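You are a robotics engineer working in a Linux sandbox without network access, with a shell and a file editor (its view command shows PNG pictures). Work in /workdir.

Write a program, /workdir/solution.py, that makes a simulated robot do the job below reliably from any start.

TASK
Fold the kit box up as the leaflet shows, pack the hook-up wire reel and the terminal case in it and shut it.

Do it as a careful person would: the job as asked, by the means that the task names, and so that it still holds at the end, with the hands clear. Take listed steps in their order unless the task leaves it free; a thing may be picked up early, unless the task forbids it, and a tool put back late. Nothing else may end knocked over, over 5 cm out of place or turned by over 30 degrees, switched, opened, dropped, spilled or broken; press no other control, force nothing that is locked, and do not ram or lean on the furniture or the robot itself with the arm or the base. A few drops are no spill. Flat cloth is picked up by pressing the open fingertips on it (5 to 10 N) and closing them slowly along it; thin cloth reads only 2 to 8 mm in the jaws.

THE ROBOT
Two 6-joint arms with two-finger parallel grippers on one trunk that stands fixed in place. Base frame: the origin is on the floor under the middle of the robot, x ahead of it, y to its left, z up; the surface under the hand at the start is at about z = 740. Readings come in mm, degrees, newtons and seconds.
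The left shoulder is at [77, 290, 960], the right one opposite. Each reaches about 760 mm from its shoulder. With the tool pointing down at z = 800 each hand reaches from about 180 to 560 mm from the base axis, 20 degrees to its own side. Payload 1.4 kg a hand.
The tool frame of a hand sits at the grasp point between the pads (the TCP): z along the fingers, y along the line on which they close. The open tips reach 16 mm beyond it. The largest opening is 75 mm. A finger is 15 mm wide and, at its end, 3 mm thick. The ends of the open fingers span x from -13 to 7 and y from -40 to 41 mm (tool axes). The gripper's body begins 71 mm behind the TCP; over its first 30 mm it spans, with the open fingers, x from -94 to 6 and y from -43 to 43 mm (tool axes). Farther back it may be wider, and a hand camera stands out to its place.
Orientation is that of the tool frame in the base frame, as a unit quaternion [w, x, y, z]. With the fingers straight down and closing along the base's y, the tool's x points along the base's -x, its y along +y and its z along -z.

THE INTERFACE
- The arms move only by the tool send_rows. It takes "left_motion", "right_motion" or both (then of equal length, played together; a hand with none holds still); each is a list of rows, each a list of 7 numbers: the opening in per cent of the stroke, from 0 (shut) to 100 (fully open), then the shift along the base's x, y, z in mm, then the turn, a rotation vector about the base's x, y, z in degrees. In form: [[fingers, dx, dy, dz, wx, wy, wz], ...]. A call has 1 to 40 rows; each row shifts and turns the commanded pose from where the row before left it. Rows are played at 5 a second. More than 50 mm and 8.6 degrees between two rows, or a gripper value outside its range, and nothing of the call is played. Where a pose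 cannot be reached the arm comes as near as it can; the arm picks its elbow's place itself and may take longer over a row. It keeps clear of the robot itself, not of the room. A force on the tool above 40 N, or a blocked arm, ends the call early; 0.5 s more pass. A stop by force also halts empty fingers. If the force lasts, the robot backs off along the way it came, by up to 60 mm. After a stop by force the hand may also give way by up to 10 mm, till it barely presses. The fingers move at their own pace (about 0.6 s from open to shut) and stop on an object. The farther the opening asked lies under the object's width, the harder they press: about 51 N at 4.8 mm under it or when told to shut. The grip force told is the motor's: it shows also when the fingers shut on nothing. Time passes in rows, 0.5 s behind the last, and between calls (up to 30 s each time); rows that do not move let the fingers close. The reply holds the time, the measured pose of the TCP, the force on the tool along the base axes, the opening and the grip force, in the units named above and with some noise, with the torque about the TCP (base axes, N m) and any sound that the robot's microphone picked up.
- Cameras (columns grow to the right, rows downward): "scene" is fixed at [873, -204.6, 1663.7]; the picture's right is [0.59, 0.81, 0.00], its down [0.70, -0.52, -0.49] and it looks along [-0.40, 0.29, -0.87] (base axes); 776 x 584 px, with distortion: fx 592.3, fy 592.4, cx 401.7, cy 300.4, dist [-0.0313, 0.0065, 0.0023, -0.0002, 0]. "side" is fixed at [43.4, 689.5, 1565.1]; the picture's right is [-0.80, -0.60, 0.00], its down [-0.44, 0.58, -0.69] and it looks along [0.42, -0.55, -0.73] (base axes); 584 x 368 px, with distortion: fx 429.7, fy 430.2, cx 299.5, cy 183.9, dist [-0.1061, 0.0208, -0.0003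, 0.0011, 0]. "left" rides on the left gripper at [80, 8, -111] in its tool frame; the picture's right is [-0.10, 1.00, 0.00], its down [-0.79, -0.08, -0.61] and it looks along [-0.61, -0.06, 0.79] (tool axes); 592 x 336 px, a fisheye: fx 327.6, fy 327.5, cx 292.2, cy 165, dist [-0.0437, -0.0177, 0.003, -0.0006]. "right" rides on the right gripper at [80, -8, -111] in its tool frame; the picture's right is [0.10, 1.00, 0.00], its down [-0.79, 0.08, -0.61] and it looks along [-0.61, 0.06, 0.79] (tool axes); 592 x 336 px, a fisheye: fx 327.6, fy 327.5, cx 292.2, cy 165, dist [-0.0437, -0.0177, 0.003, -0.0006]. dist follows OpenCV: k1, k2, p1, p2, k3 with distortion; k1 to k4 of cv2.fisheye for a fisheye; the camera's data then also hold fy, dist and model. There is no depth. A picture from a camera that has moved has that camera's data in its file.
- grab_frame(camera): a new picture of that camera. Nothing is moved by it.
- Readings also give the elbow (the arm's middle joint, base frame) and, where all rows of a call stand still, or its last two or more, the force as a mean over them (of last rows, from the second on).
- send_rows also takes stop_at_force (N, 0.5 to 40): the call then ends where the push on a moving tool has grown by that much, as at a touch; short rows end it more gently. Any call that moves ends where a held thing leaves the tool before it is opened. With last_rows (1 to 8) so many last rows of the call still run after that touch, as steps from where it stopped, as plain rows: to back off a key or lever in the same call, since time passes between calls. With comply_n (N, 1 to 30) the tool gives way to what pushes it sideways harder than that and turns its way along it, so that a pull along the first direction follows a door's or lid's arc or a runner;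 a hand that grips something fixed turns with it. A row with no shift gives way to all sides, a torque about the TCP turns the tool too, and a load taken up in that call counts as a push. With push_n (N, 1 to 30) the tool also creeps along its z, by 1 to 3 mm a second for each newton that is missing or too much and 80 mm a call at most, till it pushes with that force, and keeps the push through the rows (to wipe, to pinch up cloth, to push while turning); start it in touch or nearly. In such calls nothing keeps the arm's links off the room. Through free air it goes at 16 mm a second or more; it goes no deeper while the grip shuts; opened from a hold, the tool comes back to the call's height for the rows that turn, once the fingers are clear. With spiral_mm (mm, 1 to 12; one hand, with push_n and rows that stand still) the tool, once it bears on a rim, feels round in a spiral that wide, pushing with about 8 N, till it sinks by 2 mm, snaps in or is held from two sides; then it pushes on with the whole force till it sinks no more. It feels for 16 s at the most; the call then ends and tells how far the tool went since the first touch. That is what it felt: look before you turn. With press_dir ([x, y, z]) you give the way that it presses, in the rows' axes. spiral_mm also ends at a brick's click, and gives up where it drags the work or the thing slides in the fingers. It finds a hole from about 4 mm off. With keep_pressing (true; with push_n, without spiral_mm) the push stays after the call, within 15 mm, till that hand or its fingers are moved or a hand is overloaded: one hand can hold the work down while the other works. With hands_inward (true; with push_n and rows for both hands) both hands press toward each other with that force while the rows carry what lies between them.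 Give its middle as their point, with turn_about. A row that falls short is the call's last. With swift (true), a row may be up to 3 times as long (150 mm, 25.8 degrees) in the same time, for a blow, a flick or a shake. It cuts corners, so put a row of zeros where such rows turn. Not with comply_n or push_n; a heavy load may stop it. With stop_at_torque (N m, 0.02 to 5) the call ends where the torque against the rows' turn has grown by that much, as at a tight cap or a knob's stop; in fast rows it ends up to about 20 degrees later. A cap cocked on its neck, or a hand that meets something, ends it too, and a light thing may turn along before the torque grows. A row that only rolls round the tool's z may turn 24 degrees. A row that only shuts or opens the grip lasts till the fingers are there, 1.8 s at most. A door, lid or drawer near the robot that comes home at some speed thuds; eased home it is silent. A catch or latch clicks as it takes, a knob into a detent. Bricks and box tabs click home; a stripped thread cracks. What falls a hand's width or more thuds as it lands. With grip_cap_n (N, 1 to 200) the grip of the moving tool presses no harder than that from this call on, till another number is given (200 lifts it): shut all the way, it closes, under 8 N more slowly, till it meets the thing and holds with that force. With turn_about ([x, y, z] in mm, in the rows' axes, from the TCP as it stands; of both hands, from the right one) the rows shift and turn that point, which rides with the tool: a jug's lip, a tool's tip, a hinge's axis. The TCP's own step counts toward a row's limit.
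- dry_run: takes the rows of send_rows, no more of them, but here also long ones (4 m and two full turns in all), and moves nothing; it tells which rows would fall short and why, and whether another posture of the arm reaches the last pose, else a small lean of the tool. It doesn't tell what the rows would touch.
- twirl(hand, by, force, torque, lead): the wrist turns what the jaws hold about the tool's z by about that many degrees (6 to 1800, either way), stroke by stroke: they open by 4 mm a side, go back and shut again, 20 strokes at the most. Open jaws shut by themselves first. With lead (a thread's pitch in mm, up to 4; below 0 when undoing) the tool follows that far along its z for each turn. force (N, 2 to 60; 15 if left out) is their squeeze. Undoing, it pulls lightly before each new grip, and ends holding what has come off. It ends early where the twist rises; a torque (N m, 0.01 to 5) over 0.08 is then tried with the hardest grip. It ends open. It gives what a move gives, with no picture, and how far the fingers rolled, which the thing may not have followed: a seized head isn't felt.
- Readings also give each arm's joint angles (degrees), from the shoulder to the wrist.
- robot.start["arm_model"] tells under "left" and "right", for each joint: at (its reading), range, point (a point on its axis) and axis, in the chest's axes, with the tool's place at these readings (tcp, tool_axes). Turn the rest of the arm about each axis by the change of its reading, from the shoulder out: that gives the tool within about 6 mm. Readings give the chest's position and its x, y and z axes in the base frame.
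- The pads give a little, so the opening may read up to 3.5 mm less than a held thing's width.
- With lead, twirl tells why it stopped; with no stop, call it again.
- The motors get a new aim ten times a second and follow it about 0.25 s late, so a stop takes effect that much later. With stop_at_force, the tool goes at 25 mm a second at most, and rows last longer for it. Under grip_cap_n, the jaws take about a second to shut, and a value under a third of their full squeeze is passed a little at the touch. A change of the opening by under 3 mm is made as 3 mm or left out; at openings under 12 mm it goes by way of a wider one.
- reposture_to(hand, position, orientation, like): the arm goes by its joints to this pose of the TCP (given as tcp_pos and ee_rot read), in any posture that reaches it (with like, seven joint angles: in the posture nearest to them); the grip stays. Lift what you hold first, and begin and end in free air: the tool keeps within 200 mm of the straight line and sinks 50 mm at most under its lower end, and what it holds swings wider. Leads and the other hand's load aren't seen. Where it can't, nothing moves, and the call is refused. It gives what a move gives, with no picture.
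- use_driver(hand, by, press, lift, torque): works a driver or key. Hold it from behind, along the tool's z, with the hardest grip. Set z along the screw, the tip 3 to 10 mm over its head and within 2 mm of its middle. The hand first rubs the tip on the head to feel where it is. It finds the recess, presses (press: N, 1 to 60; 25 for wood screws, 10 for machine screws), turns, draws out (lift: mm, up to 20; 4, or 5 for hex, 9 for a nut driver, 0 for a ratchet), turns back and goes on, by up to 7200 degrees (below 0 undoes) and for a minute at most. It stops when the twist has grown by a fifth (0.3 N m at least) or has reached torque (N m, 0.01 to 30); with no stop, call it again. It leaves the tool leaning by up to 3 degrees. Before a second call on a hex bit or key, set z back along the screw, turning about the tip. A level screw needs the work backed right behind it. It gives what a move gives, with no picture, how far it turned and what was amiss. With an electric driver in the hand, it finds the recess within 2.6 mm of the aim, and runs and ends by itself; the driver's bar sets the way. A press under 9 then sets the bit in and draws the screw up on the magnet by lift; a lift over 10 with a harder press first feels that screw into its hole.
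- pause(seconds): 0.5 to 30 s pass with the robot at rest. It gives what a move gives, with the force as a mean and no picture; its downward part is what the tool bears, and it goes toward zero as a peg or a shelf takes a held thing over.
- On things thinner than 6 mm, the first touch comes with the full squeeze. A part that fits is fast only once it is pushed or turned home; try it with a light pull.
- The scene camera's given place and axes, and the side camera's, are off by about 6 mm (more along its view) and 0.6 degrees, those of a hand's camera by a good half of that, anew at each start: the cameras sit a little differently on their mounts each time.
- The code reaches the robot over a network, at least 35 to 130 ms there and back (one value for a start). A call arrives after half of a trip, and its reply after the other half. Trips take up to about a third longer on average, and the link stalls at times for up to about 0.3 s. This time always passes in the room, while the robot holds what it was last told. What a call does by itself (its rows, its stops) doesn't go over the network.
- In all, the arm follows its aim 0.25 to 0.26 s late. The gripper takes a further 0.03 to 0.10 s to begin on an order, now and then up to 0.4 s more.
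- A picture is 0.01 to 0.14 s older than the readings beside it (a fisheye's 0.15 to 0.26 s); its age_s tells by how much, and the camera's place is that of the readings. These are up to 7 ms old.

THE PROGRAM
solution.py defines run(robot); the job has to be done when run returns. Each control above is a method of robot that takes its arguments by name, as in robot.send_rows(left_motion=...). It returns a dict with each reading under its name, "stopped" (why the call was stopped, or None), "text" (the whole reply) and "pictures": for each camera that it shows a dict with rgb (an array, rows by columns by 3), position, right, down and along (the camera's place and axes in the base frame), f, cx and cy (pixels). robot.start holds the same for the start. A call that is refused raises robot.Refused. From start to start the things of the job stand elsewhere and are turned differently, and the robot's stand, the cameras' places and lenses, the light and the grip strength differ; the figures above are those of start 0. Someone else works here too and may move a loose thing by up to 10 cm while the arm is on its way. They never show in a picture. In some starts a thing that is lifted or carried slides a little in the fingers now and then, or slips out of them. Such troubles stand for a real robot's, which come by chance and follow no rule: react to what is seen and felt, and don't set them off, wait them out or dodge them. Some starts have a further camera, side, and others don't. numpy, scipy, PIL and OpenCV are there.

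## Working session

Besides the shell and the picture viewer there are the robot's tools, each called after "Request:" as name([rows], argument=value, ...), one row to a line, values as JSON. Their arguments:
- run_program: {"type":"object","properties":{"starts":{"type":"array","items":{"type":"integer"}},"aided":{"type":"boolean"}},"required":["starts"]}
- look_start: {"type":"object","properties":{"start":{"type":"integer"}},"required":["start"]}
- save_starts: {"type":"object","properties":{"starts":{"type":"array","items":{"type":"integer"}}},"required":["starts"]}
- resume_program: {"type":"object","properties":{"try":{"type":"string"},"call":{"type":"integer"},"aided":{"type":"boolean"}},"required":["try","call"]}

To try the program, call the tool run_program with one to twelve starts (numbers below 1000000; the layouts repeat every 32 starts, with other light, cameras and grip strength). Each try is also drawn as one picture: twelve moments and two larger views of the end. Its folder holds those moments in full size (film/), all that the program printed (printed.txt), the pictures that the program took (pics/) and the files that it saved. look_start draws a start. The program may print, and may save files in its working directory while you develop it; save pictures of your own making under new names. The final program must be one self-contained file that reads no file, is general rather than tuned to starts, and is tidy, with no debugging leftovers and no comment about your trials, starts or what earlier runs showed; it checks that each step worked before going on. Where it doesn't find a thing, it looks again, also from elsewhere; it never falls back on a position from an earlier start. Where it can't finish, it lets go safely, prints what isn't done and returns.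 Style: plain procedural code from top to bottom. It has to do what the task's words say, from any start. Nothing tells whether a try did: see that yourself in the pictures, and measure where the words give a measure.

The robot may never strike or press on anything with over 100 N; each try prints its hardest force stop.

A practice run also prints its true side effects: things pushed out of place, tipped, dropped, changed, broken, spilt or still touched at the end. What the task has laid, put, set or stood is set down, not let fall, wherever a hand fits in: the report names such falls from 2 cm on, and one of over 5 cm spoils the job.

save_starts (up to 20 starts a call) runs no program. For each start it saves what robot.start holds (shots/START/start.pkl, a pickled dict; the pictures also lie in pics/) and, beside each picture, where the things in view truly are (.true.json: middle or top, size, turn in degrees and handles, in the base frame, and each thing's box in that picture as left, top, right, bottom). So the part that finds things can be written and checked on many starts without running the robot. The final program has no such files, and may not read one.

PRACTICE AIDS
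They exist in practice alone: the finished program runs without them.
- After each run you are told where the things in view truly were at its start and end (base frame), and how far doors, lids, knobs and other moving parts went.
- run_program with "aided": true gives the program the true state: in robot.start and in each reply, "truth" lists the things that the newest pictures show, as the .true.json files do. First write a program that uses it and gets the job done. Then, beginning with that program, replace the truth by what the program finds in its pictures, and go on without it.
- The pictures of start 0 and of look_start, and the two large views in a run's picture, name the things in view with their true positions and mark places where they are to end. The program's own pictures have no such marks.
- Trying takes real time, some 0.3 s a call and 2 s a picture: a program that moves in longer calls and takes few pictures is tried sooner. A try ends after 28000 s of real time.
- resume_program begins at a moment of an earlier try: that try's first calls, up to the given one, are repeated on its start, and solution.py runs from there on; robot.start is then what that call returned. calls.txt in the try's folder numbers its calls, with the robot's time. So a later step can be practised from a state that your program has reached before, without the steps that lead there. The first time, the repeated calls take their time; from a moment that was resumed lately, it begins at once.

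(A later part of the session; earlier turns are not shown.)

```bash
cd /workdir; head -c 29000 task.py
```

```text
from core import *

REEL, CASE = "hook-up wire reel", "terminal case"


def part(side, name):
    return f"{NAME[side]} {name}"


def lean(out=0, back=0, roll=0):
    """Tool axes for the left hand: its top leans out to its own side and back toward the robot,
    and its body is rolled toward the other hand."""
    return rx(-out) @ ry(-back) @ rz(-roll) @ DOWN


def corner_drop(R, width=0):
    """How far the lowest corner of the fingertips lies under their middle."""
    return 5.5 * abs(R[2, 0]) + (width / 2 + 3) * abs(R[2, 1])


def park(h):
    return way(vec(280, 300, 930), DOWN, 75, side=h, frame=ROOM)


def raised(h, mm):
    p, R, width, _ = here(h)
    return p + [0, 0, mm], R, width, np.zeros(6)


def lift_off(h):
    move({h: [raised(h, 0), raised(h, 90)]})
    resync(h)


def check(holds, trouble):
    if not holds:
        raise Setback(trouble)


def check_pinch(h):
    check(1 < width_of(h) < 5, f"the {NAME[h]} hand has no hold of the card")


def withdraw():
    """Sets down what the hands hold, lets go, and takes them up and clear."""
    paths = {}
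    for h in NAME:
        (p, R), width, idle = true_pose(h, read_joints(h)), S.arm[h].width, np.zeros(6)
        holds = width_of(h) > width + 1
        p, free = p - [0, 0, S.aloft * holds], 75 if width_of(h) > 6 else 24 if holds else width
        out = p + 45 * np.maximum(-R[:, 2], [-1, -1, 0.3])
        paths[h] = [(p, R, width, idle), (p, R, free, idle), (out, R, free, idle), (vec(*out[:2], max(out[2], 900)), R, free, idle)]
    S.aloft = 0
    for stage in zip(*paths.values()):
        with suppress(Setback):
            move({h: [goal] for h, goal in zip(NAME, stage)}, speed=12, rest=2)
    for h in NAME:
        resync(h)
    move({h: [park(h)] for h in NAME}, spin=8, grip_cap_n=200)


def bench(x, rightmost=-75):
    """The box's place at a distance x: as near the middle as the clutter on the table leaves room for box and hands."""
    ys = np.arange(rightmost, 31, 5)
    u, v = S.clutter[:, 0] - x, S.clutter[:, 1] - ys[:, None]
    in_the_way = (u < 300) & (v > -290) & (v < np.interp(u, [140, 160, 250, 270], [180, 140, 140, 100]))
    return vec(x, ys[np.argmin(in_the_way.sum(1) + abs(ys + 15) / 10)], 0)


# ---------------------------------------------------------------- looking round

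LOOKOUTS = ((280, 300, 930), (260, 130, 980)), ((370, 400, 950), (400, 130, 980))


def look_round(spots):
    """Pictures of the table from both hands."""
    cams = []
    for spot in spots:
        move({h: [way(vec(*spot), DOWN, 75, side=h, frame=ROOM)] for h in NAME}, speed=35, spin=8, rest=1)
        cams += [picture(h) for h in NAME]
    return cams


def view_box(unsure=None):
    """Looks at the whole box with both hands; unsure names creases, and the angles that they may have."""
    frame = vec(*np.clip(S.x[BOX][:2], (385, -50), (450, 30)), TABLE), np.eye(3)
    R = lean(out=10, back=25 + 0.15 * np.clip(S.x[BOX][0] - frame[0][0], -120, 80))
    move({h: [way(vec(-95, 115, 175), R, 75, side=h, frame=frame)] for h in NAME}, spin=8, rest=1)
    doubt_box(6, 3)
    for h in NAME:
        resync(h)
    first = RIGHT if unsure and ("right" in unsure[0][0]) != ("wing" in unsure[0][0]) else LEFT
    look(first, WIDE, unsure, least=0.25)
    look(-first, WIDE)


def seek_box():
    for spots in LOOKOUTS:
        pose, score = max((search(cam, box_marks(), vec(420, 0, 0), (180, 270, 60), (18, 18, 7.5)) for cam in look_round(spots)),
                          key=lambda found: found[1])
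        if score > 0.4:
            S.x[BOX] = pose
            doubt_box(30, 10)
            return
    raise GiveUp("the box isn't to be seen")


def find_blank():
    seek_box()
    look(LEFT, WIDE)
    look(RIGHT, WIDE)


def survey():
    """Sees the blank from several sides with each hand, to learn where the hands really are."""
    frame = vec(*np.clip(S.x[BOX][:2], (380, -25), (410, 0)), TABLE), np.eye(3)
    for h in NAME:
        move({-h: [park(-h)], h: [way(vec(0, 0, 150), lean(back=10), 75, side=h, frame=frame)]}, speed=35, rest=1)
        find_fingertips(look(h, WIDE))
        for p, R in (((-30, 40, 90), lean(20, 0, 80)), ((20, 0, 70), lean(8, 25, -20)), ((-40, 0, 70), lean(25, 10, 30))):
            move({h: [way(vec(*p), R, 75, side=h, frame=frame)]}, speed=35, spin=8, rest=1)
            find_fingertips(look(h))
    move({h: [park(h)] for h in NAME}, speed=35)


# ---------------------------------------------------------------- the reel and the case

def ring(radius):
    around = np.arange(0, 360, 20)
    return np.c_[radius * cos(around), radius * sin(around), np.full(len(around), 18)]


def frame_of(u, v):
    points = grid((-u, u, u / 2), (-v, v, v / 3), (18, 18, 1))
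    return points[(abs(points[:, 0]) > u - 1) | (abs(points[:, 1]) > v - 1)]


MARKS = {REEL: [(ring(22.5), "white", 1), (ring(29.5), "white", -1), (ring(22.5), "red", -2)],
         CASE: [(frame_of(13.5, 22.5), "white", 0.5), (frame_of(18, 27), "red", 0.5), (frame_of(18, 27), "white", -0.3)]}
THICKNESS = {REEL: 52, CASE: 40}


def seek_item(name, cams, middle, span):
    """Where an item lies (x, y, turn), or None."""
    pose, score = max((search(cam, MARKS[name], vec(*middle[:2], 0), (*span, 90 * (name == CASE)), (4, 4, 12)) for cam in cams),
                      key=lambda found: found[1])
    return vec(*pose[:2], (pose[2] + 90) % 180 - 90) if score > 0.5 else None


def find_items(names=(REEL, CASE)):
    """Looks round for items, and gives the pictures."""
    cams = []
    for spots in LOOKOUTS:
        cams += look_round(spots)
        S.item.update({name: seek_item(name, cams, (390, 0), (180, 520)) for name in names})
        if all(S.item[name] is not None for name in names):
            return cams
    raise GiveUp(f"the {' or the '.join(names)} isn't to be seen")


def map_table():
    """Finds the items, and notes the other spots of the table that no picture shows as free."""
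    spots = grid((450, 760, 10), (-380, 220, 10), (TABLE, TABLE, 1))
    free = np.max([seen_at(cam, cam["table"] + cam["card"], spots[None])[0] for cam in find_items()], 0) > 0.4
    for pose in S.item.values():
        free |= np.linalg.norm(spots[:, :2] - pose[:2], axis=1) < 60
    S.clutter = spots[~free]
    note(f"{S.item} clutter {len(S.clutter)} bench {bench(345)} {bench(448)}")


def over_item(h, pose, width, height, down=0):
    """A waypoint with the jaws across an item's short side."""
    return way(vec(0, 0, 5.5 + height), lean(out=12, roll=90), width, (0, 0, -down), side=h, frame=(vec(*pose[:2], TABLE), rz(pose[2])))


def handy(h, pose, free, near=None):
    """An item's pose with a turn that suits the wrist: any if that is free, else its own or the opposite one, whichever is nearer."""
    bearing = np.arctan2(h * pose[1] - 290, pose[0] - 77) / RAD
    near = h * (bearing + 73) if near is None else near
    return vec(*pose[:2], h * max(0, bearing + 35) if free else (pose[2] - near + 90) % 180 + near - 90)


def pick(h, name):
    """Goes down on an item step by step, following it if it moves; takes it and lifts it a little."""
    pose, S.item[name] = S.item[name], None
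    move({-h: [park(-h)], h: [over_item(h, handy(h, pose, True), 75, 120)]}, speed=35, spin=8, rest=1)
    heights = [120, 65, 30, 0]
    for _ in range(8):
        seen = seek_item(name, [picture(h)], pose, (120, 120))
        check(seen is not None, f"the {name} isn't where it was")
        if np.linalg.norm((seen - pose)[:2]) < 0.15 * heights[0] + 2:
            heights.pop(0)
        pose = handy(h, seen, name == REEL, pose[2] if heights[0] < 65 else None)
        note(f"{name} {pose} {heights}")
        move({h: [over_item(h, pose, 75, heights[0])]}, speed=25 if heights[0] else 8, spin=8, rest=1)
        if not heights[0]:
            break
    move({h: [over_item(h, pose, THICKNESS[name] - 12, heights[0])]}, rest=4)
    check_held(h, name)
    move({h: [over_item(h, pose, THICKNESS[name] - 12, 15)]}, speed=10, carrying=True)


def check_held(h, name):
    check(abs(width_of(h) - THICKNESS[name] + 2) < 5, f"the {name} isn't in the hand")


def put(h, name, pose, floor, height):
    """Carries the held item at a height to a pose, and sets it down."""
    grip, S.aloft = THICKNESS[name] - 12, height - floor
    move({h: [raised(h, height - 15), over_item(h, pose, grip, height)]}, spin=8, carrying=True)
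    check_held(h, name)
    S.aloft = 0
    move({h: [over_item(h, pose, grip, floor + 10)]}, speed=12, carrying=True)
    move({h: [over_item(h, pose, grip, floor), over_item(h, pose, grip, floor, 2)]}, speed=4, rest=1, carrying=True)
    move({h: [over_item(h, pose, THICKNESS[name] + 16, floor, 1)]}, rest=2)
    move({h: [over_item(h, pose, THICKNESS[name] + 16, 40), over_item(h, pose, 75, 110)]}, speed=18, rest=1)
    S.item[name] = seek_item(name, [picture(h)], pose, (60, 60))
    check(S.item[name] is not None, f"the {name} isn't where it was put")


def hand_for(name):
    if S.item[name] is None:
        find_items([name])
    return LEFT if S.item[name][1] > S.x[BOX][1] else RIGHT


def clear_item(name):
    """Moves an item out of the way of the blank and the hands."""
    h = hand_for(name)
    aside = max(h * bench(345)[1], h * bench(448)[1], h * S.x[BOX][1] - 15) + 235
    if h * S.item[name][1] < aside - 10 or S.item[name][0] > 345:
        pick(h, name)
        put(h, name, handy(h, vec(300, h * (aside + 15)), True), 0, 30)
        move({h: [park(h)]}, speed=35, spin=8)


def in_box(name):
    return rz(-S.x[BOX][2])[:2, :2] @ (S.item[name] - S.x[BOX])[:2]


def inside(name):
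    """Whether an item lies in the box, clear of where the wings and the flap come down."""
    return np.all(abs(in_box(name) - [5, 0]) < [28, 41])


def pack(name, other):
    def packed():
        return inside(name) and np.linalg.norm(in_box(name) - in_box(other)) > 50

    h = hand_for(name)
    if not packed():
        half = -np.sign(in_box(other)[1]) if inside(other) else h
        pick(h, name)
        origin, B = box_frame()
        put(h, name, vec(*(origin + B @ vec(2, half * (38 if name == REEL else 36), 0))[:2], S.x[BOX][2]), 3, 64)
        note(f"packed {in_box(name)}")
    check(packed(), f"the {name} doesn't lie in its place")


# ---------------------------------------------------------------- the tray

def centre_blank():
    """Slides the blank under two fingertips to where both hands reach all of it."""
    def finger(h, spot, height, force=(0, 0, 0)):
        away = spot - S.arm[h].points[0]
        R = turn(unit([away[1], -away[0], 0]) * np.interp(np.linalg.norm(away[:2]), [300, 500], [8, 26])) @ DOWN
        return way(spot + [0, 0, height + corner_drop(R)], R, 0, force, frame=ROOM)

    for _ in range(16):
        (origin, B), off = box_frame(), bench(345) - S.x[BOX]
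        if np.linalg.norm(off[:2]) < 7 and abs(off[2]) < 4:
            return
        grips = {h: vec(np.clip(385 - origin[0], -35, 30), 85 * h, 3) for h in NAME}
        spots = {h: origin + B @ g for h, g in grips.items()}
        off *= min(1, 35 / max(np.linalg.norm([*off[:2], 0] + (rz(off[2]) - np.eye(3)) @ B @ g) for g in grips.values()))
        shifts = {h: [*off[:2], 0] + (rz(off[2]) - np.eye(3)) @ B @ g for h, g in grips.items()}
        ends = {h: spots[h] + shifts[h] * (1.25 + 8 / (np.linalg.norm(shifts[h]) + 2)) for h in NAME}
        pull = {h: 3.5 * shifts[h] / (np.linalg.norm(shifts[h]) + 2) - [0, 0, 6] for h in NAME}
        move({h: [finger(h, spots[h], 60), finger(h, spots[h], 10)] for h in NAME})
        move({h: [finger(h, spots[h], 0), finger(h, spots[h], 0, pull[h]), finger(h, ends[h], 0, pull[h]),
                  finger(h, ends[h], 0)] for h in NAME}, speed=6)
        move({h: [finger(h, ends[h], 90)] for h in NAME}, rest=1)
        S.x[BOX] += off
        doubt_box(8, 3)
        look(LEFT, WIDE)
        look(RIGHT)
    raise Setback("the blank doesn't slide into reach")


def shift_tray(h, to):
    """Takes the tray by a side that stands, and sets it down at a place."""
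    out = 90 - fold(part(h, "side"))
    u, back = (-25, 18) if fold("back wall") > 30 else (0, 10)

    def jaws(width, height=0):
        return way(vec(u, 81.5 + (20 + height) * sin(out), 20 + height), lean(out=out, back=back), width, side=h)

    move({-h: [park(-h)], h: [jaws(26, 100)]}, spin=8)
    move({h: [jaws(26, 50)]}, rest=1)
    look(h)
    move({h: [jaws(26)]}, speed=10)
    move({h: [jaws(0)]}, rest=4)
    check_pinch(h)
    lifted = jaws(0, 3)
    S.x[BOX] = to
    move({h: [lifted, jaws(0, 3), jaws(0)]}, speed=8, rest=1, carrying=True)
    move({h: [jaws(26), jaws(26), jaws(26, 10), jaws(26, 100)]}, rest=1)
    doubt_box(3, 2)
    look(h, WIDE)
    check(np.all(abs(S.x[BOX] - to) < [15, 15, 7]), "the tray isn't in its place")


def bring_box(x, rightmost=-75):
    """Brings the box to its place at a distance x, unless it is there."""
    to, standing = bench(x, rightmost), [h for h in (RIGHT, LEFT) if fold(part(h, "side")) > 75]
    if np.any(abs(S.x[BOX] - to) > [20, 25, 10]):
        if standing:
            shift_tray(standing[0], to)
        else:
            centre_blank()


def press_base(h, force, spot=(3, 16)):
    """Holds the base down with the shut fingertips."""
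    R = lean(out=28, back=13)
    spot = vec(*spot, 3 + corner_drop(R))
    move({h: [way(spot + [0, 0, 80], R, 0, side=h), way(spot + [0, 0, 10], R, 0, side=h)]})
    move({h: [way(spot, R, 0, side=h), way(spot, R, 0, (0, 0, -force), side=h)]}, speed=5)


def set_after(angle):
    """The angle that a crease springs back to from a fold this far."""
    return 0.55 * (angle - 10)


def on_side(angle, r):
    """A point on the left side's outer face, and the directions along it and across it."""
    radial, normal = vec(0, cos(angle), sin(angle)), vec(0, -sin(angle), cos(angle))
    return vec(0, 81.5, 1.5) + r * radial - 1.5 * normal, radial, normal


def prise_side(h, press):
    """Lifts a flat side by the friction of one pad on its edge, till its crease takes a set."""
    R, start = lean(out=8), max(0, fold(part(h, "side")))
    low = on_side(start, 48)[0][2]

    def pad(angle, push=0, lift=0, gap=0, height=0):
        point, radial, normal = on_side(angle, 48)
        return way(point + [0, gap, height - low], R, 55, lift * normal - push * radial, 1, side=h)

    move({h: [pad(start, gap=7, height=60), pad(start, gap=7, height=14)]}, rest=1)
    look(h)
    move({h: [pad(start, gap=7, height=4), pad(start, 0, -5, gap=7)]}, speed=4, ramp=2.5, rest=1)
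    low -= np.clip(lag(h)[2], -4, 2)
    move({h: [pad(start, 0, -2, gap=7), pad(start, 2, -2), pad(start, 4.5, -2)]}, speed=3, ramp=1.5, rest=2)
    note(f"in {low:.1f}", h)
    move({h: [pad(start, 4.5, -8), pad(start, press, -6), pad(start, press)]}, ramp=2.5, rest=1)
    note("seated", h)
    reached = start / 0.55 + 10
    for stages in ([(start + 7, 2), (start + 14, 4)], [(start + 21, 6)], [(start + 28, 6)], [(38, 5)]):
        if h * lag(h)[1] < -15:
            break
        move({h: [pad(angle, press, lift) for angle, lift in stages]}, speed=5, rest=1)
        note(f"prise {stages[-1]}", h)
        if h * lag(h)[1] > -15:
            reached = max(reached, stages[-1][0] + lag(h)[2] / (48 * RAD))
    probe("prised")
    back = set_after(reached)
    move({h: [pad((back + reached) / 2, 3.8), pad(back + 3, gap=12, height=3)]}, speed=5)
    expect(part(h, "side"), back, 3)
    move({h: [pad(back, gap=12, height=30)]}, rest=1)
    look(h, WIDE)


def bend_side(h, goal, hold=0):
    """Bends a side that stands clear of the table over to an angle, suiting the push to how far the finger trails."""
    R, start = lean(out=25), fold(part(h, "side"))
    depth = min(16, (on_side(start, 48)[0][2] - 3.5) / cos(25))

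    def pad(angle, force, push=0, gap=0, height=0):
        point, radial, normal = on_side(angle, 48)
        point = point - depth * (vec(0, sin(25), cos(25)) if angle < 65 else radial)
        force *= np.interp(angle, [55, 70], [1 - depth / 48, 1])
        return way(point + [0, gap, height], R, 35, force * normal - radial * np.interp(angle, [10, 30, 60], [push, push / 2, 0]), 1, side=h)

    move({h: [pad(start, 0, gap=12, height=12)]}, speed=12)
    move({h: [pad(start, 0, gap=12), pad(start, 0), pad(start, 0, 4.5)]}, speed=4, ramp=2, rest=1)
    note("under", h)
    angle, force, yields = start, 162 / (48 - depth), max(0, start) / 0.55 + 10
    for end in [a for a in (100, 125) if start + 10 < a < goal] + [goal]:
        arc = np.linspace(angle, end, int((end - angle) / 10) + 2)[1:]
        move({h: [pad(a, force * min(1, (a - start) / (yields - start)), 4.5) for a in arc]}, speed=7, rest=1)
        trail = -lag(h) @ box_frame()[1].T @ unit(here(h)[3][:3])
        note(f"swing {end:.0f} force {force:.1f} trail {trail:.1f}", h)
        check(abs(trail) < 15, "the finger has lost the side")
        angle, force = end, max(0.3, force + 0.1 * trail)
    if hold:
        move({h: [pad(goal, hold)]}, ramp=2)
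        S.robot.pause(seconds=7)
    probe("over")
    back = set_after(goal) * (1.16 if hold else 1)
    move({h: [pad(a, 180 / (48 - depth) * (a - back) / (goal - back)) for a in np.linspace(goal, back, 5)[1:]] + [pad(back - 8, 0, gap=12)]}, speed=12)
    expect(part(h, "side"), back, 5)


def view_side(h):
    move({h: [raised(h, 30), way(vec(0, 110, 90), lean(out=35, roll=80), 75, side=h)]}, spin=8, rest=1)
    doubt_box(2, 1)
    look(h, WIDE)


def fold_side(h):
    name = part(h, "side")
    bring_box(345)
    S.unsure = [name], range(0, 110, 15)
    move({h: [way(vec(0, 130, 110), lean(out=8), 40, side=h)]})
    press_base(-h, 18)
    for _ in range(4):
        if fold(name) < 9.5:
            prise_side(h, 10 - S.again % 2)
    check(fold(name) >= 9.5, f"the {name} doesn't come off the table")
    if fold(name) < 22:
        bend_side(h, 60)
        look(h, WIDE)
    bend_side(h, 142, hold=11)
    for ear in ("front ear", "back ear"):
        expect(part(h, ear), -8, 3)
    view_side(h)
    lift_off(-h)
    check(fold(name) > 81, f"the {name} doesn't stay up")


def bulge(R, normal, rise):
    """How far the shut fingers stand out from their tips' middle toward a wall that reaches up by rise."""
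    corners = np.array([[x, y, 0] for x in (-5.5, 5.5) for y in (-3, 3)]) @ R.T
    edges = np.array([[-0.76, 0, -1], [-0.76, 0, -1], [0, -0.28, -1], [0, 0.28, -1]]) @ R.T
    return (np.r_[corners, corners + edges * (rise - corners[:, 2:]) / edges[:, 2:]] @ normal).max()


def push_ear(h, end, name):
    """Swings the ear at the front (end=-1) or back (end=1) of a side inward.

    The finger begins low on the ear, where it doesn't tip the side over."""
    start = fold(name)

    def tip(angle, force, gap=0, height=0):
        R = lean(out=np.interp(angle, [40, 130], [30, 10]), back=np.interp(angle, [20, 80], [12, 33] if end < 0 else [15, 0]),
                 roll=15 * (end > 0))
        radial, normal = vec(end * cos(angle), -sin(angle), 0), vec(-end * sin(angle), -cos(angle), 0)
        z = np.interp(angle, [0, 30, 70, 100], [9, 15, 26, 29] if end < 0 else [9, 13, 19, 22])
        point = vec(63.3 * end, 82, z + height) + 45 * radial - (1.5 + bulge(R, normal, 45 - z) + gap) * normal
        return way(point, R, 0, force * (normal + radial * np.interp(angle, [90, 120], [0, 0.6])), side=h)

    move({h: [tip(start, 0, 15, 60), tip(start, 0, 15, 10), tip(start, 0, 10)]}, speed=15, spin=8)
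    move({h: [tip(a, 2 if a < 30 else 1.2) for a in (10, 25, 40, 50, 65, 75, 90, 100, 110, 120, 130, 140, 149 - end) if a > start]}, speed=7, rest=1)
    S.robot.pause(seconds=6)
    probe("held")
    move({h: [tip(a, 0) for a in (125, 103, 86)] + [tip(86, 0, 6, 50)]}, speed=12)
    expect(name, 88, 5)


def right_side(h):
    """Stands a side upright again that its ears have drawn outward."""
    R = lean(out=30, back=12)
    move({h: [way(vec(-15, 110, 80), R, 0, side=h), way(vec(-15, 110, 36), R, 0, side=h)]}, speed=15, spin=8)
    move({h: [way(vec(-15, 85, 36), R, 0, (0, -2.5, 0), side=h)]}, speed=7, rest=1)
    move({h: [way(vec(-15, 105, 40), R, 0, side=h)]}, speed=10)


def fold_ear(h, end):
    name = part(h, "front ear" if end < 0 else "back ear")
    if fold(name) > 81 + end and fold(part(h, "side")) > 79:
        return
    bring_box(425 if end < 0 else 345)
    S.unsure = [name], range(0, 110, 15)
    move({h: [way(vec(0, 130, 110), lean(out=27), 0, side=h)]})
    press_base(-h, 14)
    push_ear(h, end, name)
    right_side(h)
    view_side(h)
    lift_off(-h)
    check(fold(name) > 81 + end, f"the {name} doesn't stay in")


def ready_front(x):
    """Makes sure that both front ears are in and that the tray stands at a distance x."""
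    for h in (RIGHT, LEFT):
        fold_ear(h, -1)
    bring_box(x)


def tip_tray():
    """Tips the tray forward by one side, so that the table starts the front wall's fold."""
    if fold("front wall") > 14:
        return
    ready_front(425)
    h, out = RIGHT, 90 - fold("right side")
    S.unsure = ["front wall"], (0, 10, 20, 35)
    grip, crease = vec(-42, 81.5 + 14 * sin(out), 14), vec(-66.6, 81.5, 1.5)

    def tipped(angle, width=0, force=0, torque=0, height=0):
        Q = ry(-angle)
        lever, F = Q @ (grip - crease), vec(0, 0, -force)
        return way(crease + lever + [0, height * sin(out), height], Q @ ry(12) @ lean(out=out), width, F,
                   torque=np.cross(-lever / 1000, F) - [0, torque, 0], side=h)

    move({-h: [park(-h)], h: [tipped(0, 26, height=110)]}, spin=8)
    move({h: [tipped(0, 26, height=50)]}, rest=1)
    look(h)
    move({h: [tipped(0, 26)]}, speed=10)
    move({h: [tipped(0)]}, rest=4)
    check_pinch(h)
    move({h: [tipped(0, 0, 10)] + [tipped(a, 0, 10, 0.3) for a in (10, 18, 25, 38, 45)]}, spin=4, rest=1)
    probe("tipped")
    check_pinch(h)
    slipped = np.linalg.norm(lag(h)) > 12
    move({h: [tipped(a, 0, 3) for a in np.linspace(45, 0, 7)] + [tipped(0, height=3)]}, spin=5)
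    S.x[BOX] = bench(448)
    move({h: [tipped(0, height=3), tipped(0)]}, speed=6, rest=1)
    move({h: [tipped(0, 26), tipped(0, 26), tipped(0, 26, height=10), way(vec(-50, 70, 120), lean(out=15, back=10), 75, side=h)]}, rest=1)
    expect("front wall", 20, 2)
    doubt_box(4, 2)
    look(h, WIDE)
    check(not slipped, "the tray has slipped in the fingers")
    check(fold("front wall") > 14, "the front wall doesn't stand off the table")


ACROSS = lean(out=27, roll=90)
FRONT = ["front wall", "wall top", "inner wall"]


def on_inner(wall, top, inner, r):
    """A point on the inner wall's outer face, and the direction into that face."""
    slopes = np.cumsum([wall, top, inner])
    normal = vec(sin(slopes[2]), 0, cos(slopes[2]))
    return vec(-66.6 - cos(slopes) @ [48, 6.9, r], 22, 1.5 + sin(slopes) @ [48, 6.9, r]) - 1.5 * normal, normal


def roll_front():
    """Raises the front wall, rolls its top over the ears and squeezes the inner wall against it."""
    h, start = LEFT, [fold(name) for name in FRONT]

    def tip(wall, top, inner, force, width=52, gap=0, height=0):
        slope = wall + top + inner
        tilt = np.interp(slope, [20, 60, 170, 240], [14, 22, 18, 3])
        point, normal = on_inner(wall, top, inner, 30)
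        if slope < 85:
            point = on_inner(wall, top, inner, 44.5)[0] + 14.5 * vec(sin(tilt - 17), 0, -cos(tilt - 17))
        radial = vec(-normal[2], 0, normal[0])
        point = point + [-np.interp(slope, [160, 200], [3, 0]) - gap, 0, height + 2 * (slope > 130)]
        return way(point, ry(-tilt) @ ACROSS, width, force * (normal - radial * np.interp(slope, [20, 65], [1.1, 0])), 1, side=h)

    def jaws(width, z=14, down=0):
        return way(vec(-68.5 + max(width, 11) / 2, 22, z), lean(out=20, roll=90), width, (0, 0, -down), side=h)

    move({h: [way(vec(-120, 60, 120), ACROSS, 14, side=h)]}, spin=8)
    press_base(-h, 19, (7, 26))
    move({h: [tip(*start, 0, 14, gap=8, height=60), tip(*start, 0, 14, gap=8)]}, speed=15)
    for stages in ([(*start, 0, 14), (30, 4, 4, 1.3, 14), (45, 8, 8, 2.3, 14), (60, 8, 8, 2.3, 14), (75, 8, 8, 2.4, 14), (88, 8, 8, 2.7, 26)],
                   [(90, 15, 10, 4.2, 38), (90, 35, 12, 4.2)], [(90, 52, 15, 4.2, 52, 3), (90, 68, 19, 4.2, 52, 3)]):
        move({h: [tip(*np.maximum(stage[:3], start), *stage[3:]) for stage in stages]}, speed=5, rest=1)
        probe(str(stages[-1]))
        check(np.linalg.norm(lag(h)) < 15, "the finger has lost the front wall")
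    for back in (0, 12, -2, 18, 0, 18, 0):
        move({h: [tip(90, 88, 18, 5, gap=back)]}, speed=4, rest=1)
        probe(f"back {back}")
        if lag(h)[2] < 6:
            break
    move({h: [tip(90, 93, 30, 4.5, 48), tip(90, 93, 50, 4.5, 40)]}, speed=5, rest=1)
    probe("down")
    check(abs(lag(h)[2]) < 14, "the inner wall doesn't come down")
    lift_off(-h)
    move({-h: [park(-h)]})
    move({h: [jaws(38, 24, 2), jaws(36, 14, 2)]}, speed=4, spin=4, rest=1)
    probe("deep")
    move({h: [jaws(24, down=2), jaws(16, down=2), jaws(0)]}, speed=2, rest=4)
    move({h: [jaws(0)]}, rest=4, grip_cap_n=18)
    probe("squeezed")
    check(6 < width_of(h) < 14, "the inner wall hasn't come down inside")
    for name, angle in (("front wall", 90), ("wall top", 80), ("inner wall", 100), ("left side", 89), ("right side", 89),
                        ("left front ear", 90), ("right front ear", 90)):
        expect(name, angle, 3)
    for down in (17, 21, 25, 28):
        move({h: [jaws(0, down=down)]}, ramp=3, rest=2)
        probe(f"down {down}")
        if S.clicks >= 2:
            break
    move({h: [jaws(0, 10)]}, rest=2, grip_cap_n=200)
    move({h: [jaws(30, 10)]}, rest=2)
    move({h: [jaws(30, 110)]}, rest=1)
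    resync(h)


def press_front(v):
    """Presses on the wall top with the width of the fingertips across it; tells whether it bore them."""
    h = RIGHT

    def tip(z, down=0):
        return way(vec(-62.5, v, z), lean(out=15, back=3), 0, (0, 0, -down), side=h)

    move({h: [tip(110)], -h: [park(-h)]}, spin=8, rest=1)
    doubt_box(6, 3)
    look(h, WIDE)
    move({h: [tip(65)]})
    move({h: [tip(53), tip(52, 23)]}, speed=4, rest=3)
    probe("pressed")
    note("pressed", h)
    borne = lag(h)[2] > -12
    move({h: [tip(52), tip(110)]}, rest=1)
    return borne


def lock_front():
    """Rolls the front wall and presses its top till both tabs of the inner wall have clicked into their slots."""
    if not S.clicks or fold("wall top") + fold("inner wall") < 140:
        if fold("front wall") < 60:
            tip_tray()
            ready_front(448)
        S.clicks = 0
        S.unsure = FRONT, ((5, 0, 0), (20, 0, 0), (45, 0, 0), (48, 25, 5), (48, 50, 10), (48, 50, 35), (48, 50, 60), (88, 90, 50), (90, 85, 95))
        roll_front()
    check(any(press_front(v) and S.clicks >= 2 for v in (0, -40, 40)), "the inner wall hasn't gone home")
    for name in FRONT:
        expect(name, 90, 1)
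    for h in NAME:
        expect(part(h, "back ear"), fold(part(h, "back ear")), 3)
    view_box()


# ---------------------------------------------------------------- the lid

BACK = ["back wall", "lid"]
WALL, LID = 50, 46


def on_lid(h, name, spot, R, wall, lid, tab, width, force=(0, 0, 0), bend=0, tilt=0, off=0, finger=0):
    """A waypoint that rides on the lid, a wing or the flap; spot is given on the flat blank's left half, R for the upright lid."""
    k, angles = PARTS.index(name), np.zeros(len(PARTS))
    angles[[k, PARTS.index("back wall"), PARTS.index("lid")]] = tab, wall, lid
    Rs, ts = panel_frames(angles)
    R = Rs[k] @ ry(90) @ R
    return way(ts[k] + Rs[k] @ spot - off * R[:, 2], R, width, force, finger, bend * Rs[k] @ CREASE_AXIS[k] - [0, tilt, 0], side=h)


def on_wing(h, wall, lid, wing, width, **load):
    return on_lid(h, "left lid wing", vec(198, 102, 0), lean(out=44, roll=90), wall, lid, wing, width, **load)


def over_edge(h, v, depth, spare, force=(0, 0, 0), wall=WALL):
    """The jaws over the lid's side edge: one fingertip by depth in front of the lid, the other by spare behind it."""
    return on_lid(h, "lid", vec(186.5, v, depth), lean(out=68, roll=90), wall, LID, 0, depth + spare, force, finger=-1)


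def pinch(h, jaws):
    """Takes hold of the card's edge; jaws gives the waypoint for an opening and a distance off."""
    move({h: [jaws(50, 75)]}, spin=8)
    move({h: [jaws(50, 0)]}, speed=12)
    move({h: [jaws(0, 0)]}, rest=4)
    probe("pinched")
    check_pinch(h)


def let_go(*hands):
    """Opens the jaws and draws them back along the fingers."""
    poses = {h: here(h)[:2] for h in hands}
    move({h: [(p - off * R[:, 2], R, 30, np.zeros(6)) for off in (0, 0, 0, 60)] for h, (p, R) in poses.items()}, speed=15)


def braced(h, path, **options):
    """Moves a hand while the other stays where it is and bears the reaction."""
    p, R, width, _ = here(-h)
    move({h: path, -h: [(p, R, width, -np.r_[load[:3], load[3:] + np.cross((at - p) / 1000, load[:3])]) for at, _, _, load in path]}, **options)


def view_lid(unsure=None):
    for name in BACK:
        expect(name, fold(name), 4)
    view_box(unsure)


de
```

```bash
cd /workdir; tail -c +29001 task.py | head -c 29500
```

```text
f raise_back():
    """The left hand holds the tray by a side; the right one reaches under the lid, swings it up and keeps hold of a wing."""
    h, start = RIGHT, fold("back wall")

    def holder(width, height=0, down=0, out=2):
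        return way(vec(-28, 81.5 + 24 * sin(out), 24 + height), lean(out=out, back=20), width, (0, 0, -down), side=-h)

    def hook(wall, push, off=0, height=0):
        slope = wall + 3 * push
        R = rz(np.interp(slope, [0, 45, 90], [30, 20, 0])) @ lean(out=np.interp(slope, [0, 45, 90], [120, 85, 45]), roll=90)
        p, *rest = on_lid(h, "left lid wing", vec(200, 117, -1.5), R, wall, 3 * push, 2 * push, 45, push * vec(-sin(slope), 0, cos(slope)),
                          off=off - 18, finger=1)
        return (p + [0, 0, height], *rest)

    move({h: [park(h)], -h: [holder(26, 100)]}, spin=8)
    move({-h: [holder(26, 45)]}, rest=1)
    look(-h)
    move({-h: [holder(26)]}, speed=10)
    move({-h: [holder(0)]}, rest=4)
    check_pinch(-h)
    lifted, flat = holder(0, 15), start < 12
    S.x[BOX], S.aloft = bench(375, -55), 45 if flat else 12
    move({-h: [lifted, holder(0, S.aloft + 3)]}, speed=10, rest=1, carrying=True)
    probe("lifted")
    if flat:
        move({h: [hook(0, 0, off=40, height=110), hook(0, 0, off=40, height=40)]}, spin=8)
        move({h: [hook(0, 0, off=35, height=18), hook(0, 0, off=10, height=26), hook(0, 0, height=36)]}, speed=10, rest=1)
        probe("under")
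        move({h: [hook(5, 1.5, height=26), hook(14, 2.6)], -h: [holder(0, 26), holder(0)]}, speed=6)
    else:
        move({-h: [holder(0)], h: [hook(start - 5, 0, off=45, height=60)]}, speed=10, spin=8)
        move({h: [hook(start - 5, 0, off=45), hook(start - 5, 0)]}, speed=10)
    S.aloft = 0
    move({-h: [holder(0, down=10)]}, rest=1)
    move({h: [hook(wall, 2) for wall in (31, 38, 45, 56, 63, 70, 76, 81, 86) if wall > start]}, speed=12, rest=1)
    probe("up")
    move({h: [on_wing(h, 89, 2, 0, 10, finger=1, force=(-2, 0, 0)), on_wing(h, 90, 2, 0, 0, force=(-1, 0, -2))]}, speed=4, rest=4)
    probe("pinched")
    check_pinch(h)
    move({-h: [holder(0, down=10, out=7)]}, spin=3, rest=1)
    probe("spread")
    move({-h: [holder(0), holder(26), holder(26), holder(26, 10), way(vec(-50, 130, 150), lean(out=15, back=15), 50, side=-h)]}, rest=1)
    expect("back wall", 88, 3)
    expect("lid", 2, 3)
    doubt_box(3, 2)
    look(-h, WIDE)


def crease_lid():
    """Raises the back wall and bends the lid forward by both wings, so that it will stand upright."""
    if fold("back wall") < 12:
        for h in NAME:
            fold_ear(h, 1)
    S.unsure = BACK, ((0, 0), (15, 0), (30, 0), (45, 0), (45, 22), (45, 45))
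    if fold("lid") < 35:
        raise_back()
        move({LEFT: [way(vec(40, 190, 190), lean(out=38, roll=90), 50)]}, spin=8)
        pinch(LEFT, lambda width, off: on_wing(LEFT, 88, 2, 0, width, off=off))
        move({h: [on_wing(h, wall, lid, 0, 0, force=(0.3, 0, -3.5), tilt=0.1) for wall, lid in ((80, 15), (70, 35), (64, 55), (58, 76))]
              for h in NAME}, speed=10, spin=5, rest=1)
        probe("creased")
        S.robot.pause(seconds=6)
        move({h: [on_wing(h, wall, lid, 0, 0) for wall, lid in ((50, 60), (45, 45))] for h in NAME}, speed=10, spin=5, rest=1)
        let_go(LEFT, RIGHT)
        probe("let go")
        for name in BACK:
            expect(name, 44, 4)
        view_box()
    check(fold("back wall") > 33 and fold("lid") > 33, "the lid doesn't stand up")


def hold_flap(h, from_side):
    """Pinches the lid's flap and draws the box to its place; gives the waypoints of that hold."""
    spot, out = ((245, 45), 78) if from_side else ((250, 12), 40)

    def jaws(wall, lid, flap, width=0, **load):
        return on_lid(h, "lid flap", vec(*spot, 0), lean(out=out, roll=90), wall, lid, flap, width, **load)

    rest = [fold(name) for name in ("back wall", "lid", "lid flap")]
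    pinch(h, lambda width, off: jaws(*rest, width, off=off))
    S.x[BOX] = bench(375, -55)
    move({h: [jaws(WALL, LID, rest[2])]}, speed=6, spin=3, rest=1)
    return jaws


def twist_wing(h, start):
    """Pinches a wing and twists it over as far as the fingers allow."""
    pinch(h, lambda width, off: on_wing(h, WALL, LID, start, width, off=off))
    braced(h, [on_wing(h, WALL, LID, a, 0, bend=0.16) for a in np.linspace(start, 126, 10)[1:]], rest=1)
    probe("twisted")
    S.robot.pause(seconds=6)
    braced(h, [on_wing(h, WALL, LID, a, 0) for a in (111, 93, 75)])
    let_go(h)


def squeeze_wing(h, depth):
    """Sweeps a wing into the jaws and squeezes it toward the lid, so far that it will spring back to a right angle."""
    move({h: [over_edge(h, 135, 27, 16), over_edge(h, 102, 27, 16)]}, spin=8, rest=1)
    probe("regrip")
    braced(h, [over_edge(h, v, 27, spare, (back, -push, 0))
               for v, spare, push, back in ((88, 16, 0.5, 0), (78, 16, 2, 0), (68, 12, 3, 0.5), (54, 4, 3, 1))], speed=5, rest=1)
    probe("swept")
    braced(h, [over_edge(h, 50, 20, 1.5, (0, -1, 0)), over_edge(h, 48, depth, 1.5)], speed=3, rest=4, grip_cap_n=15)
    probe(f"squeezed {S.reply[NAME[h] + '_gripper_force']}")
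    check(width_of(h) < 21, "the wing hasn't gone into the jaws")


def unclamp(h):
    """Lets the wing spring back with the fingertip on its face, where it can't catch the wing's edge."""
    move({h: [over_edge(h, v, depth, 2) for v, depth in ((54, 14), (60, 17), (68, 22), (78, 24), (92, 24))]}, speed=4)
    move({h: [over_edge(h, 135, 24, 10)]}, rest=1, grip_cap_n=200)
    resync(h)


def bend_wing(h):
    name = part(h, "lid wing")
    hold_flap(-h, from_side=fold("lid flap") < 20)
    if fold(name) < 65:
        twist_wing(h, fold(name))
    squeeze_wing(h, 11.5)
    S.robot.pause(seconds=3 + 3 * S.again)
    unclamp(h)
    let_go(-h)
    probe("let go")
    view_lid(([name], (75, 95)))


def fold_wing(h):
    name = part(h, "lid wing")
    S.unsure = [name], range(0, 110, 15)
    if fold(name) < 81:
        bend_wing(h)
    check(fold(name) > 81, f"the {name} doesn't stay in")


def fold_flap():
    """Leans the lid back and twists its flap forward; on the way back the box is set where it is to be packed and shut."""
    h = LEFT
    S.unsure = ["lid flap"], (0, 22, 45, 68)

    def swing(to, walls, angles, torque):
        start, paths = S.x[BOX].copy(), {h: [], -h: []}
        for t in np.linspace(0, 1, 8)[1:]:
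            S.x[BOX], wall = start + (to - start) * t, np.interp(t, [0, 1], walls)
            prop = 12 * torque * vec(sin(wall + LID), 0, -cos(wall + LID))
            paths[h].append(jaws(wall, LID, np.interp(t, [0, 1], angles), bend=torque, force=prop))
            paths[-h].append(over_edge(-h, 48, 15, 1.5, -prop, wall))
        move(paths, spin=5, rest=1)

    if fold("lid flap") < 55:
        jaws = hold_flap(h, from_side=False)
        squeeze_wing(-h, 15)
        swing(vec(320, -40, -3), (WALL, 8), (fold("lid flap"), 116), 0.22)
        probe("twisted")
        S.robot.pause(seconds=6)
        swing(bench(408, -25), (8, WALL), (116, 68), 0)
        probe("back")
        unclamp(-h)
        let_go(h)
        probe("let go")
        move({h: [jaws(WALL, LID, 20, 30, off=110)]}, spin=8)
        expect("lid flap", 66, 6)
        view_lid()
    check(fold("lid flap") > 52, "the lid's flap doesn't stay bent")


def lid_point(wall, lid, flap, along, down=0):
    """A point on the outer face of the lid or, with down, of its flap; and the direction into that face."""
    slopes = np.cumsum([wall, lid, flap])
    slope = slopes[2] if down else slopes[1]
    normal = vec(-sin(slope), 0, cos(slope))
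    return vec(66.6 + cos(slopes) @ [48, along, down], 0, 1.5 + sin(slopes) @ [48, along, down]) - 1.5 * normal, normal


def bracket(wall, lid, forward=0, down=0, along=46, gap=0, aside=0):
    """The open right hand with one finger behind the back wall and the other on the lid."""
    on_top, normal = lid_point(wall, lid, 0, along)
    rear, front = vec(72.1 + 42 * cos(wall), 20, 44 * sin(wall) - 2), on_top - 4.5 * normal + [0, 1, 0]
    y = unit(rear - front)
    z = unit([0, y[2], -y[1]])
    push, press = forward * vec(-1, -0.15, 0), down * normal
    return way((rear + front) / 2 + [gap, aside, 0], np.c_[np.cross(y, z), y, z], min(75, np.linalg.norm(rear - front)), push + press,
               torque=np.cross((rear - front) / 2000, push - press), side=RIGHT)


def lower_lid():
    """Stands the back wall up and lowers the lid half way, while the left hand keeps the box from sliding."""
    wall, lid = fold("back wall"), fold("lid")

    def backstop(push=0, gap=0, height=0):
        return way(vec(-70.5 - gap, -10, 30 + height), ry(-43) @ lean(out=15, roll=90), 0, (push, 0, 0))

    move({LEFT: [backstop(gap=16, height=70), backstop(gap=12)],
          RIGHT: [way(vec(60, 170, 130), lean(out=50), 60, side=RIGHT), bracket(wall, lid, along=37, gap=20, aside=110)]}, spin=8)
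    move({LEFT: [backstop()], RIGHT: [bracket(wall, lid, along=37, gap=14)]}, speed=15, rest=1)
    for stages in ([(wall, lid, 0, 0, 37), (58, lid, 1.3, 0, 37), (72, lid, 2, 0, 40)], [(82, lid, 2.6, 0, 44), (88, lid + 2, 3, 0, 46)],
                   [(87, 56, 2, 0.9, 54)], [(85, 66, 0.5, 1.2, 56)]):
        move({RIGHT: [bracket(*stage) for stage in stages], LEFT: [backstop(stage[2] + 0.4 * stage[3]) for stage in stages]}, speed=6, rest=1)
        probe(str(stages[-1]))
    check(lag(RIGHT)[2] < 11, "the wings don't go into the box")
    move({LEFT: [backstop(), backstop(gap=8)], RIGHT: [bracket(85, 66, 0, 1.2, 56)] * 2}, speed=4, rest=1)
    move({LEFT: [backstop(gap=18, height=25), way(vec(-105, 4, 75), ry(-15) @ lean(out=40, roll=90), 0)]}, spin=8, rest=1)
    expect("back wall", 87, 3)
    expect("lid", 66, 6)
    expect("lid flap", fold("lid flap"), 2)
    doubt_box(3, 3)
    look(LEFT, WIDE)
    look(RIGHT)


def tuck_flap():
    """Presses the flap in behind the front wall and the lid down on it."""
    wall, lid, flap = fold("back wall"), fold("lid"), fold("lid flap")
    R, high = ry(-35) @ lean(out=30, roll=90), 157 - wall

    def press(flap, lid, force=0, gap=0):
        point, normal = lid_point(wall, lid, flap, 123, 25)
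        down = np.interp(flap, [65, 95], [25, 12])
        return way(point - (3.5 + gap) * normal + [0, 8, 0], R, 0, force * vec(cos(down), -0.15, -sin(down)))

    move({LEFT: [press(flap, lid, gap=25), press(flap, lid, gap=8)]}, speed=10, spin=8, rest=1)
    for stages in ([(flap, lid, 0), (flap + 10, lid, 2)], [(90, high, 3.8)], [(104, high, 5.3)], [(104, high + 7, 5.3)]):
        move({LEFT: [press(*stage) for stage in stages],
              RIGHT: [bracket(85, angle, 0.8 * force, 1.2 + 0.3 * max(0, angle - high)) for _, angle, force in stages]}, speed=4, rest=1)
        probe(str(stages[-1]))
    move({LEFT: [press(100, high + 7), press(100, high + 7, gap=25)], RIGHT: [bracket(87, 80, 0, 5)] * 2}, speed=6, rest=1)
    probe("off")
    move({RIGHT: [bracket(89, 88, 0, 6)]}, speed=3, spin=2, rest=2)
    probe("pressed")
    S.robot.pause(seconds=6)
    move({RIGHT: [bracket(89, 90), bracket(89, 80, gap=10)]}, rest=2)
    lift_off(RIGHT)
    for name in ("back wall", "lid", "lid flap", "left lid wing", "right lid wing", "left back ear", "right back ear"):
        expect(name, 90, 3)


def is_shut():
    return abs(fold("back wall") + fold("lid") - 180) < 8


def shut_lid():
    S.unsure = BACK + ["lid flap"], ((45, 46, 68), (50, 58, 68), (70, 50, 68), (85, 70, 80), (90, 90, 90))
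    if is_shut():
        return
    view_lid()
    for h in NAME:
        if S.again and fold(part(h, "lid wing")) < 89:
            bend_wing(h)
    bring_box(408, -25)
    lower_lid()
    tuck_flap()
    view_box(S.unsure)
    check(is_shut(), "the lid doesn't stay shut")


def finish():
    move({h: [park(h)] for h in NAME}, spin=8)
    probe("end")


def attempt(tries, step, *args):
    """Carries out a step; after a setback it lets go, looks afresh and tries again."""
    S.unsure = None
    for S.again in range(tries):
        try:
            if S.again:
                withdraw()
                S.P[FOLD, FOLD] += np.diag((S.x[FOLD] > 5) * (1 if S.clicks else 4) ** 2)
                if S.again > 1:
                    seek_box()
                view_box(S.unsure)
            return step(*args)
        except Setback as trouble:
            setback(trouble)
    raise GiveUp("it went wrong too often")


JOB = [(1, find_blank), (3, survey), (2, map_table), (4, clear_item, REEL), (4, clear_item, CASE), (3, centre_blank),
       (4, fold_side, LEFT), (4, fold_side, RIGHT), (3, fold_ear, RIGHT, 1), (3, fold_ear, LEFT, 1),
       (3, fold_ear, RIGHT, -1), (3, fold_ear, LEFT, -1), (3, tip_tray), (4, lock_front),
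       (3, crease_lid), (3, fold_wing, LEFT), (3, fold_wing, RIGHT), (3, fold_flap),
       (4, pack, REEL, CASE), (4, pack, CASE, REEL), (3, shut_lid), (1, finish)]


def setback(trouble):
    print(trouble)


def probe(tag):
    pass


def note(*a):
    pass
```

```bash
cd /workdir; cat dev.py; cat solution.py; cat sm.py; cp task.py old/task_073.py; cp core.py old/core_073.py
```

```text
"""dev harness: logging, checkpoints, truth"""
import pickle,os,sys,time,traceback,copy
import numpy as np, cv2
import core
from core import *
np.set_printoptions(precision=1,suppress=True,linewidth=250)
D=SimpleNamespace(n=0,truth={},tn={},cams=[],t0=time.time())
def say(*a):
    with open('out.txt','a') as f: print(*a,file=f)
class Proxy:
    def __init__(s,r): s.r=r; s.start=r.start; s.Refused=r.Refused
    def __getattr__(s,k):
        f=getattr(s.r,k)
        def g(**kw):
            r=f(**kw); D.n+=1
            for t in r.get('truth',[]) if k=='grab_frame' else []: D.truth[t['name']]=t; D.tn[t['name']]=D.n
            if k!='grab_frame':
                extra=[l[:260] for l in r['text'].split('\n') if not l.startswith(('time','left_','right_','chest','left joints','right joints','stops so far'))]
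                if extra: say(f'[{D.n}] !!',extra)
            return r
        return g
def short(p): return ''.join(w[0] for w in p.split())
def tangles(since=0):
    return {n[8:]:t['now'] for n,t in D.truth.items() if 'now' in t and D.tn[n]>=since}
def tbox():
    b=D.truth['kit box']; return np.array([*b['centre'][:2],b['yaw']+90])
def truth(*cams,tag=''):
    n0=D.n+1
    for c in cams or ('scene',): keep(core.picture(c),tag)
    b=D.truth.get('kit box',{})
    T={short(k):v for k,v in sorted(tangles(n0).items())}; T['box']=(*b.get('centre'),b.get('yaw',0)+90,b.get('tilt'))
    say(f'      T',' '.join(f'{k}={v}' for k,v in T.items() if np.abs(np.subtract(v,D.said.get(k,0))).max()>0.7)); D.said.update({k:v for k,v in T.items() if np.abs(np.subtract(v,D.said.get(k,0))).max()>0.7})
def keep(cam,tag):
    c={k:v for k,v in cam.items() if k not in('soft','rgb','table','card','white','red')}
    D.cams.append(dict(n=D.n,tag=tag,cam=c,x=S.x.copy(),P=S.P.copy(),slack={h:a.slack.copy() for h,a in S.arm.items()},ang=tangles(D.n),truth={k:v for k,v in D.truth.items() if D.tn[k]==D.n},reply={k:v for k,v in S.reply.items() if k not in('pictures','truth','text','arm_model')}))
def show(tag,*hs):
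    o=f'[{D.n}] {tag}'; c,B=box_frame()
    for h in hs:
        p,R=true_pose(h,read_joints(h))
        o+=f' {NAME[h][0]}: tip{B.T@(p-c)} lag{lag(h)} F{B.T@np.array(S.reply[NAME[h]+"_contact_force"])} w{width_of(h)}'
    say(o)
def use_truth(box=False):
    for p,a in tangles().items(): expect(p,a,0.5)
    if box:
        for i,v in enumerate(tbox()): believe(30+i,v,0.7)
def checkpoint(name):
    st={k:v for k,v in vars(S).items() if k not in('robot','reply')}
    st['reply']={k:v for k,v in S.reply.items() if k not in('pictures','truth')}
    pickle.dump((D.n,st,D.truth,D.tn),open(f'ck_{name}.pkl','wb')); say(f'== checkpoint {name} call {D.n} t={S.reply["time"]} cpu={time.process_time():.0f}')
def job_names(job): return [f.__name__+''.join({1:'L',-1:'R'}.get(a,str(a)[-4:]) if i==0 else {1:'b',-1:'f'}.get(a,'') for i,a in enumerate(args)) for _,f,*args in job]
def run_steps(robot,job,resume=None,stop=None):
    import task
    robot=Proxy(robot); names=job_names(job); first=0
    if resume is None and robot.start['time']>1:
        import glob
        for f in sorted(glob.glob('/workdir/runs/0[6-9]*/ck_*.pkl')+glob.glob('/workdir/runs/1*/ck_*.pkl'),key=os.path.getmtime):
            n,st=pickle.load(open(f,'rb'))[:2]
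            if abs(st['reply']['time']-robot.start['time'])<0.8 and max(np.abs(np.subtract(st['reply'][k],robot.start[k])).max() for k in('left_tcp_pos','right_tcp_pos'))<1: resume=(f.split('/')[-2],f.split('/')[-1][3:-4])
        say('resumed',resume)
    if resume:
        run,name=resume[:2]; D.n,st,D.truth,D.tn=pickle.load(open(f'/workdir/runs/{run}/ck_{name}.pkl','rb')); vars(S).update(st); S.robot=robot
        for k,v in dict(clicks=0,aloft=0,again=0,unsure=None).items(): vars(S).setdefault(k,v)
        first=names.index(resume[2]) if len(resume)>2 else names.index(name)+1
    else:
        set_up(robot)
        for t in robot.start.get('truth',[]): D.truth[t['name']]=t; D.tn[t['name']]=0
    try:
        for name,step in list(zip(names,job))[first:]:
            task.attempt(*step); checkpoint(name)
            if name==stop: break
    except Exception as e:
        say("FAILED",repr(e),[f"{f.name}:{f.lineno}" for f in traceback.extract_tb(e.__traceback__)][1:])
        if isinstance(e,GiveUp):
            try: task.withdraw()
            except Setback as e: say('withdraw failed',e)
    D.said.clear(); truth('scene')
    pickle.dump((D.cams,S.arm),open('cams.pkl','wb'))
def draw(cam,eye,axes,angles,s=2):
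    im=cv2.resize(cam['rgb'][...,::-1],None,fx=s,fy=s,interpolation=cv2.INTER_CUBIC)
    for p in edges_in_view(cam,eye,axes,angles).px: cv2.circle(im,tuple(np.int32((p+.5)*s*16-8)),18,(0,0,255),-1,shift=4)
    return im
def hook(task):
    """logs every look; with D.fix the true crease angles replace the seen ones"""
    def lk(h,*a,**kw):
        x0,P0=S.x.copy(),S.P.copy()
        try: cam=core.look(h,*a,**kw)
        finally: keep(D.last,'look'); D.cams[-1].update(x0=x0,P0=P0)
        T=tangles(D.n); sd=np.sqrt(np.diag(S.P))[FOLD]
        o=' '.join(f'{short(p)}={fold(p):.0f}~{sd[k]:.0f}/{T.get(p,"?")}' for k,p in enumerate(PARTS) if sd[k]>0.6 or abs(fold(p)-T.get(p,fold(p)))>1 or np.sqrt(np.diag(P0))[FOLD][k]>2)
        say(f'[{D.n}]   look {NAME[h][0]} {len(cam["matched"])}/{len(cam["expected"])} off{share_off_box(cam):.2f} box',S.x[BOX],'err',S.x[BOX]-tbox() if D.tn.get('kit box')==D.n else '',o)
        if D.fix:
            for p,a in T.items():
                if abs(fold(p)-a)>1: expect(p,a,0.5)
        return cam
    def probe(tag): show(tag,*[h for h in NAME if S.arm[h].wrench[2]>-13 and true_pose(h,S.arm[h].q)[0][2]<920]); truth('scene',tag=tag)
    def pic(h):
        cam=core.picture(h); keep(cam,'pic'); say('      items',[(D.truth[k]['centre'],D.truth[k]['yaw']+90,D.truth[k]['tilt']) for k in (task.REEL,task.CASE) if D.tn.get(k)==D.n]); return cam
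    def setback(e): say(f'[{D.n}] SETBACK',e,[f'{f.name}:{f.lineno}' for f in traceback.extract_tb(e.__traceback__)][1:]); truth('scene',tag='setback')
    task.setback=setback; task.picture=pic; task.look=lk; task.probe=probe; task.note=lambda t,*h: show('  '+t,*h)
_picture=core.picture
def _pic(h):
    D.last=_picture(h); return D.last
core.picture=_pic
D.fix=False; D.strict=True; D.said={}
import sys; sys.path.insert(0,'/workdir')
from dev import *
import task
hook(task)
def run(robot):
    run_steps(robot,task.JOB)
"""sm.py RUN: summary of a batch"""
import sys,glob,re
for d in sorted(glob.glob(f'/workdir/runs/{sys.argv[1]}*')):
    try: t=open(d+'/out.txt').read()
    except OSError: continue
    print('#',d[14:],re.findall('checkpoint (.*)',t)[-1:])
    L=t.split('\n'); ck=''
    for i,l in enumerate(L):
        if 'checkpoint' in l: ck=l.split()[2]
        if re.search('SETBACK|FAILED|!!|withdraw',l) and 'heard: click' not in l: print('  after',ck,l[:230])
    print('  end',re.sub(r'\.0\b','',L[-2].strip())[:250])
```

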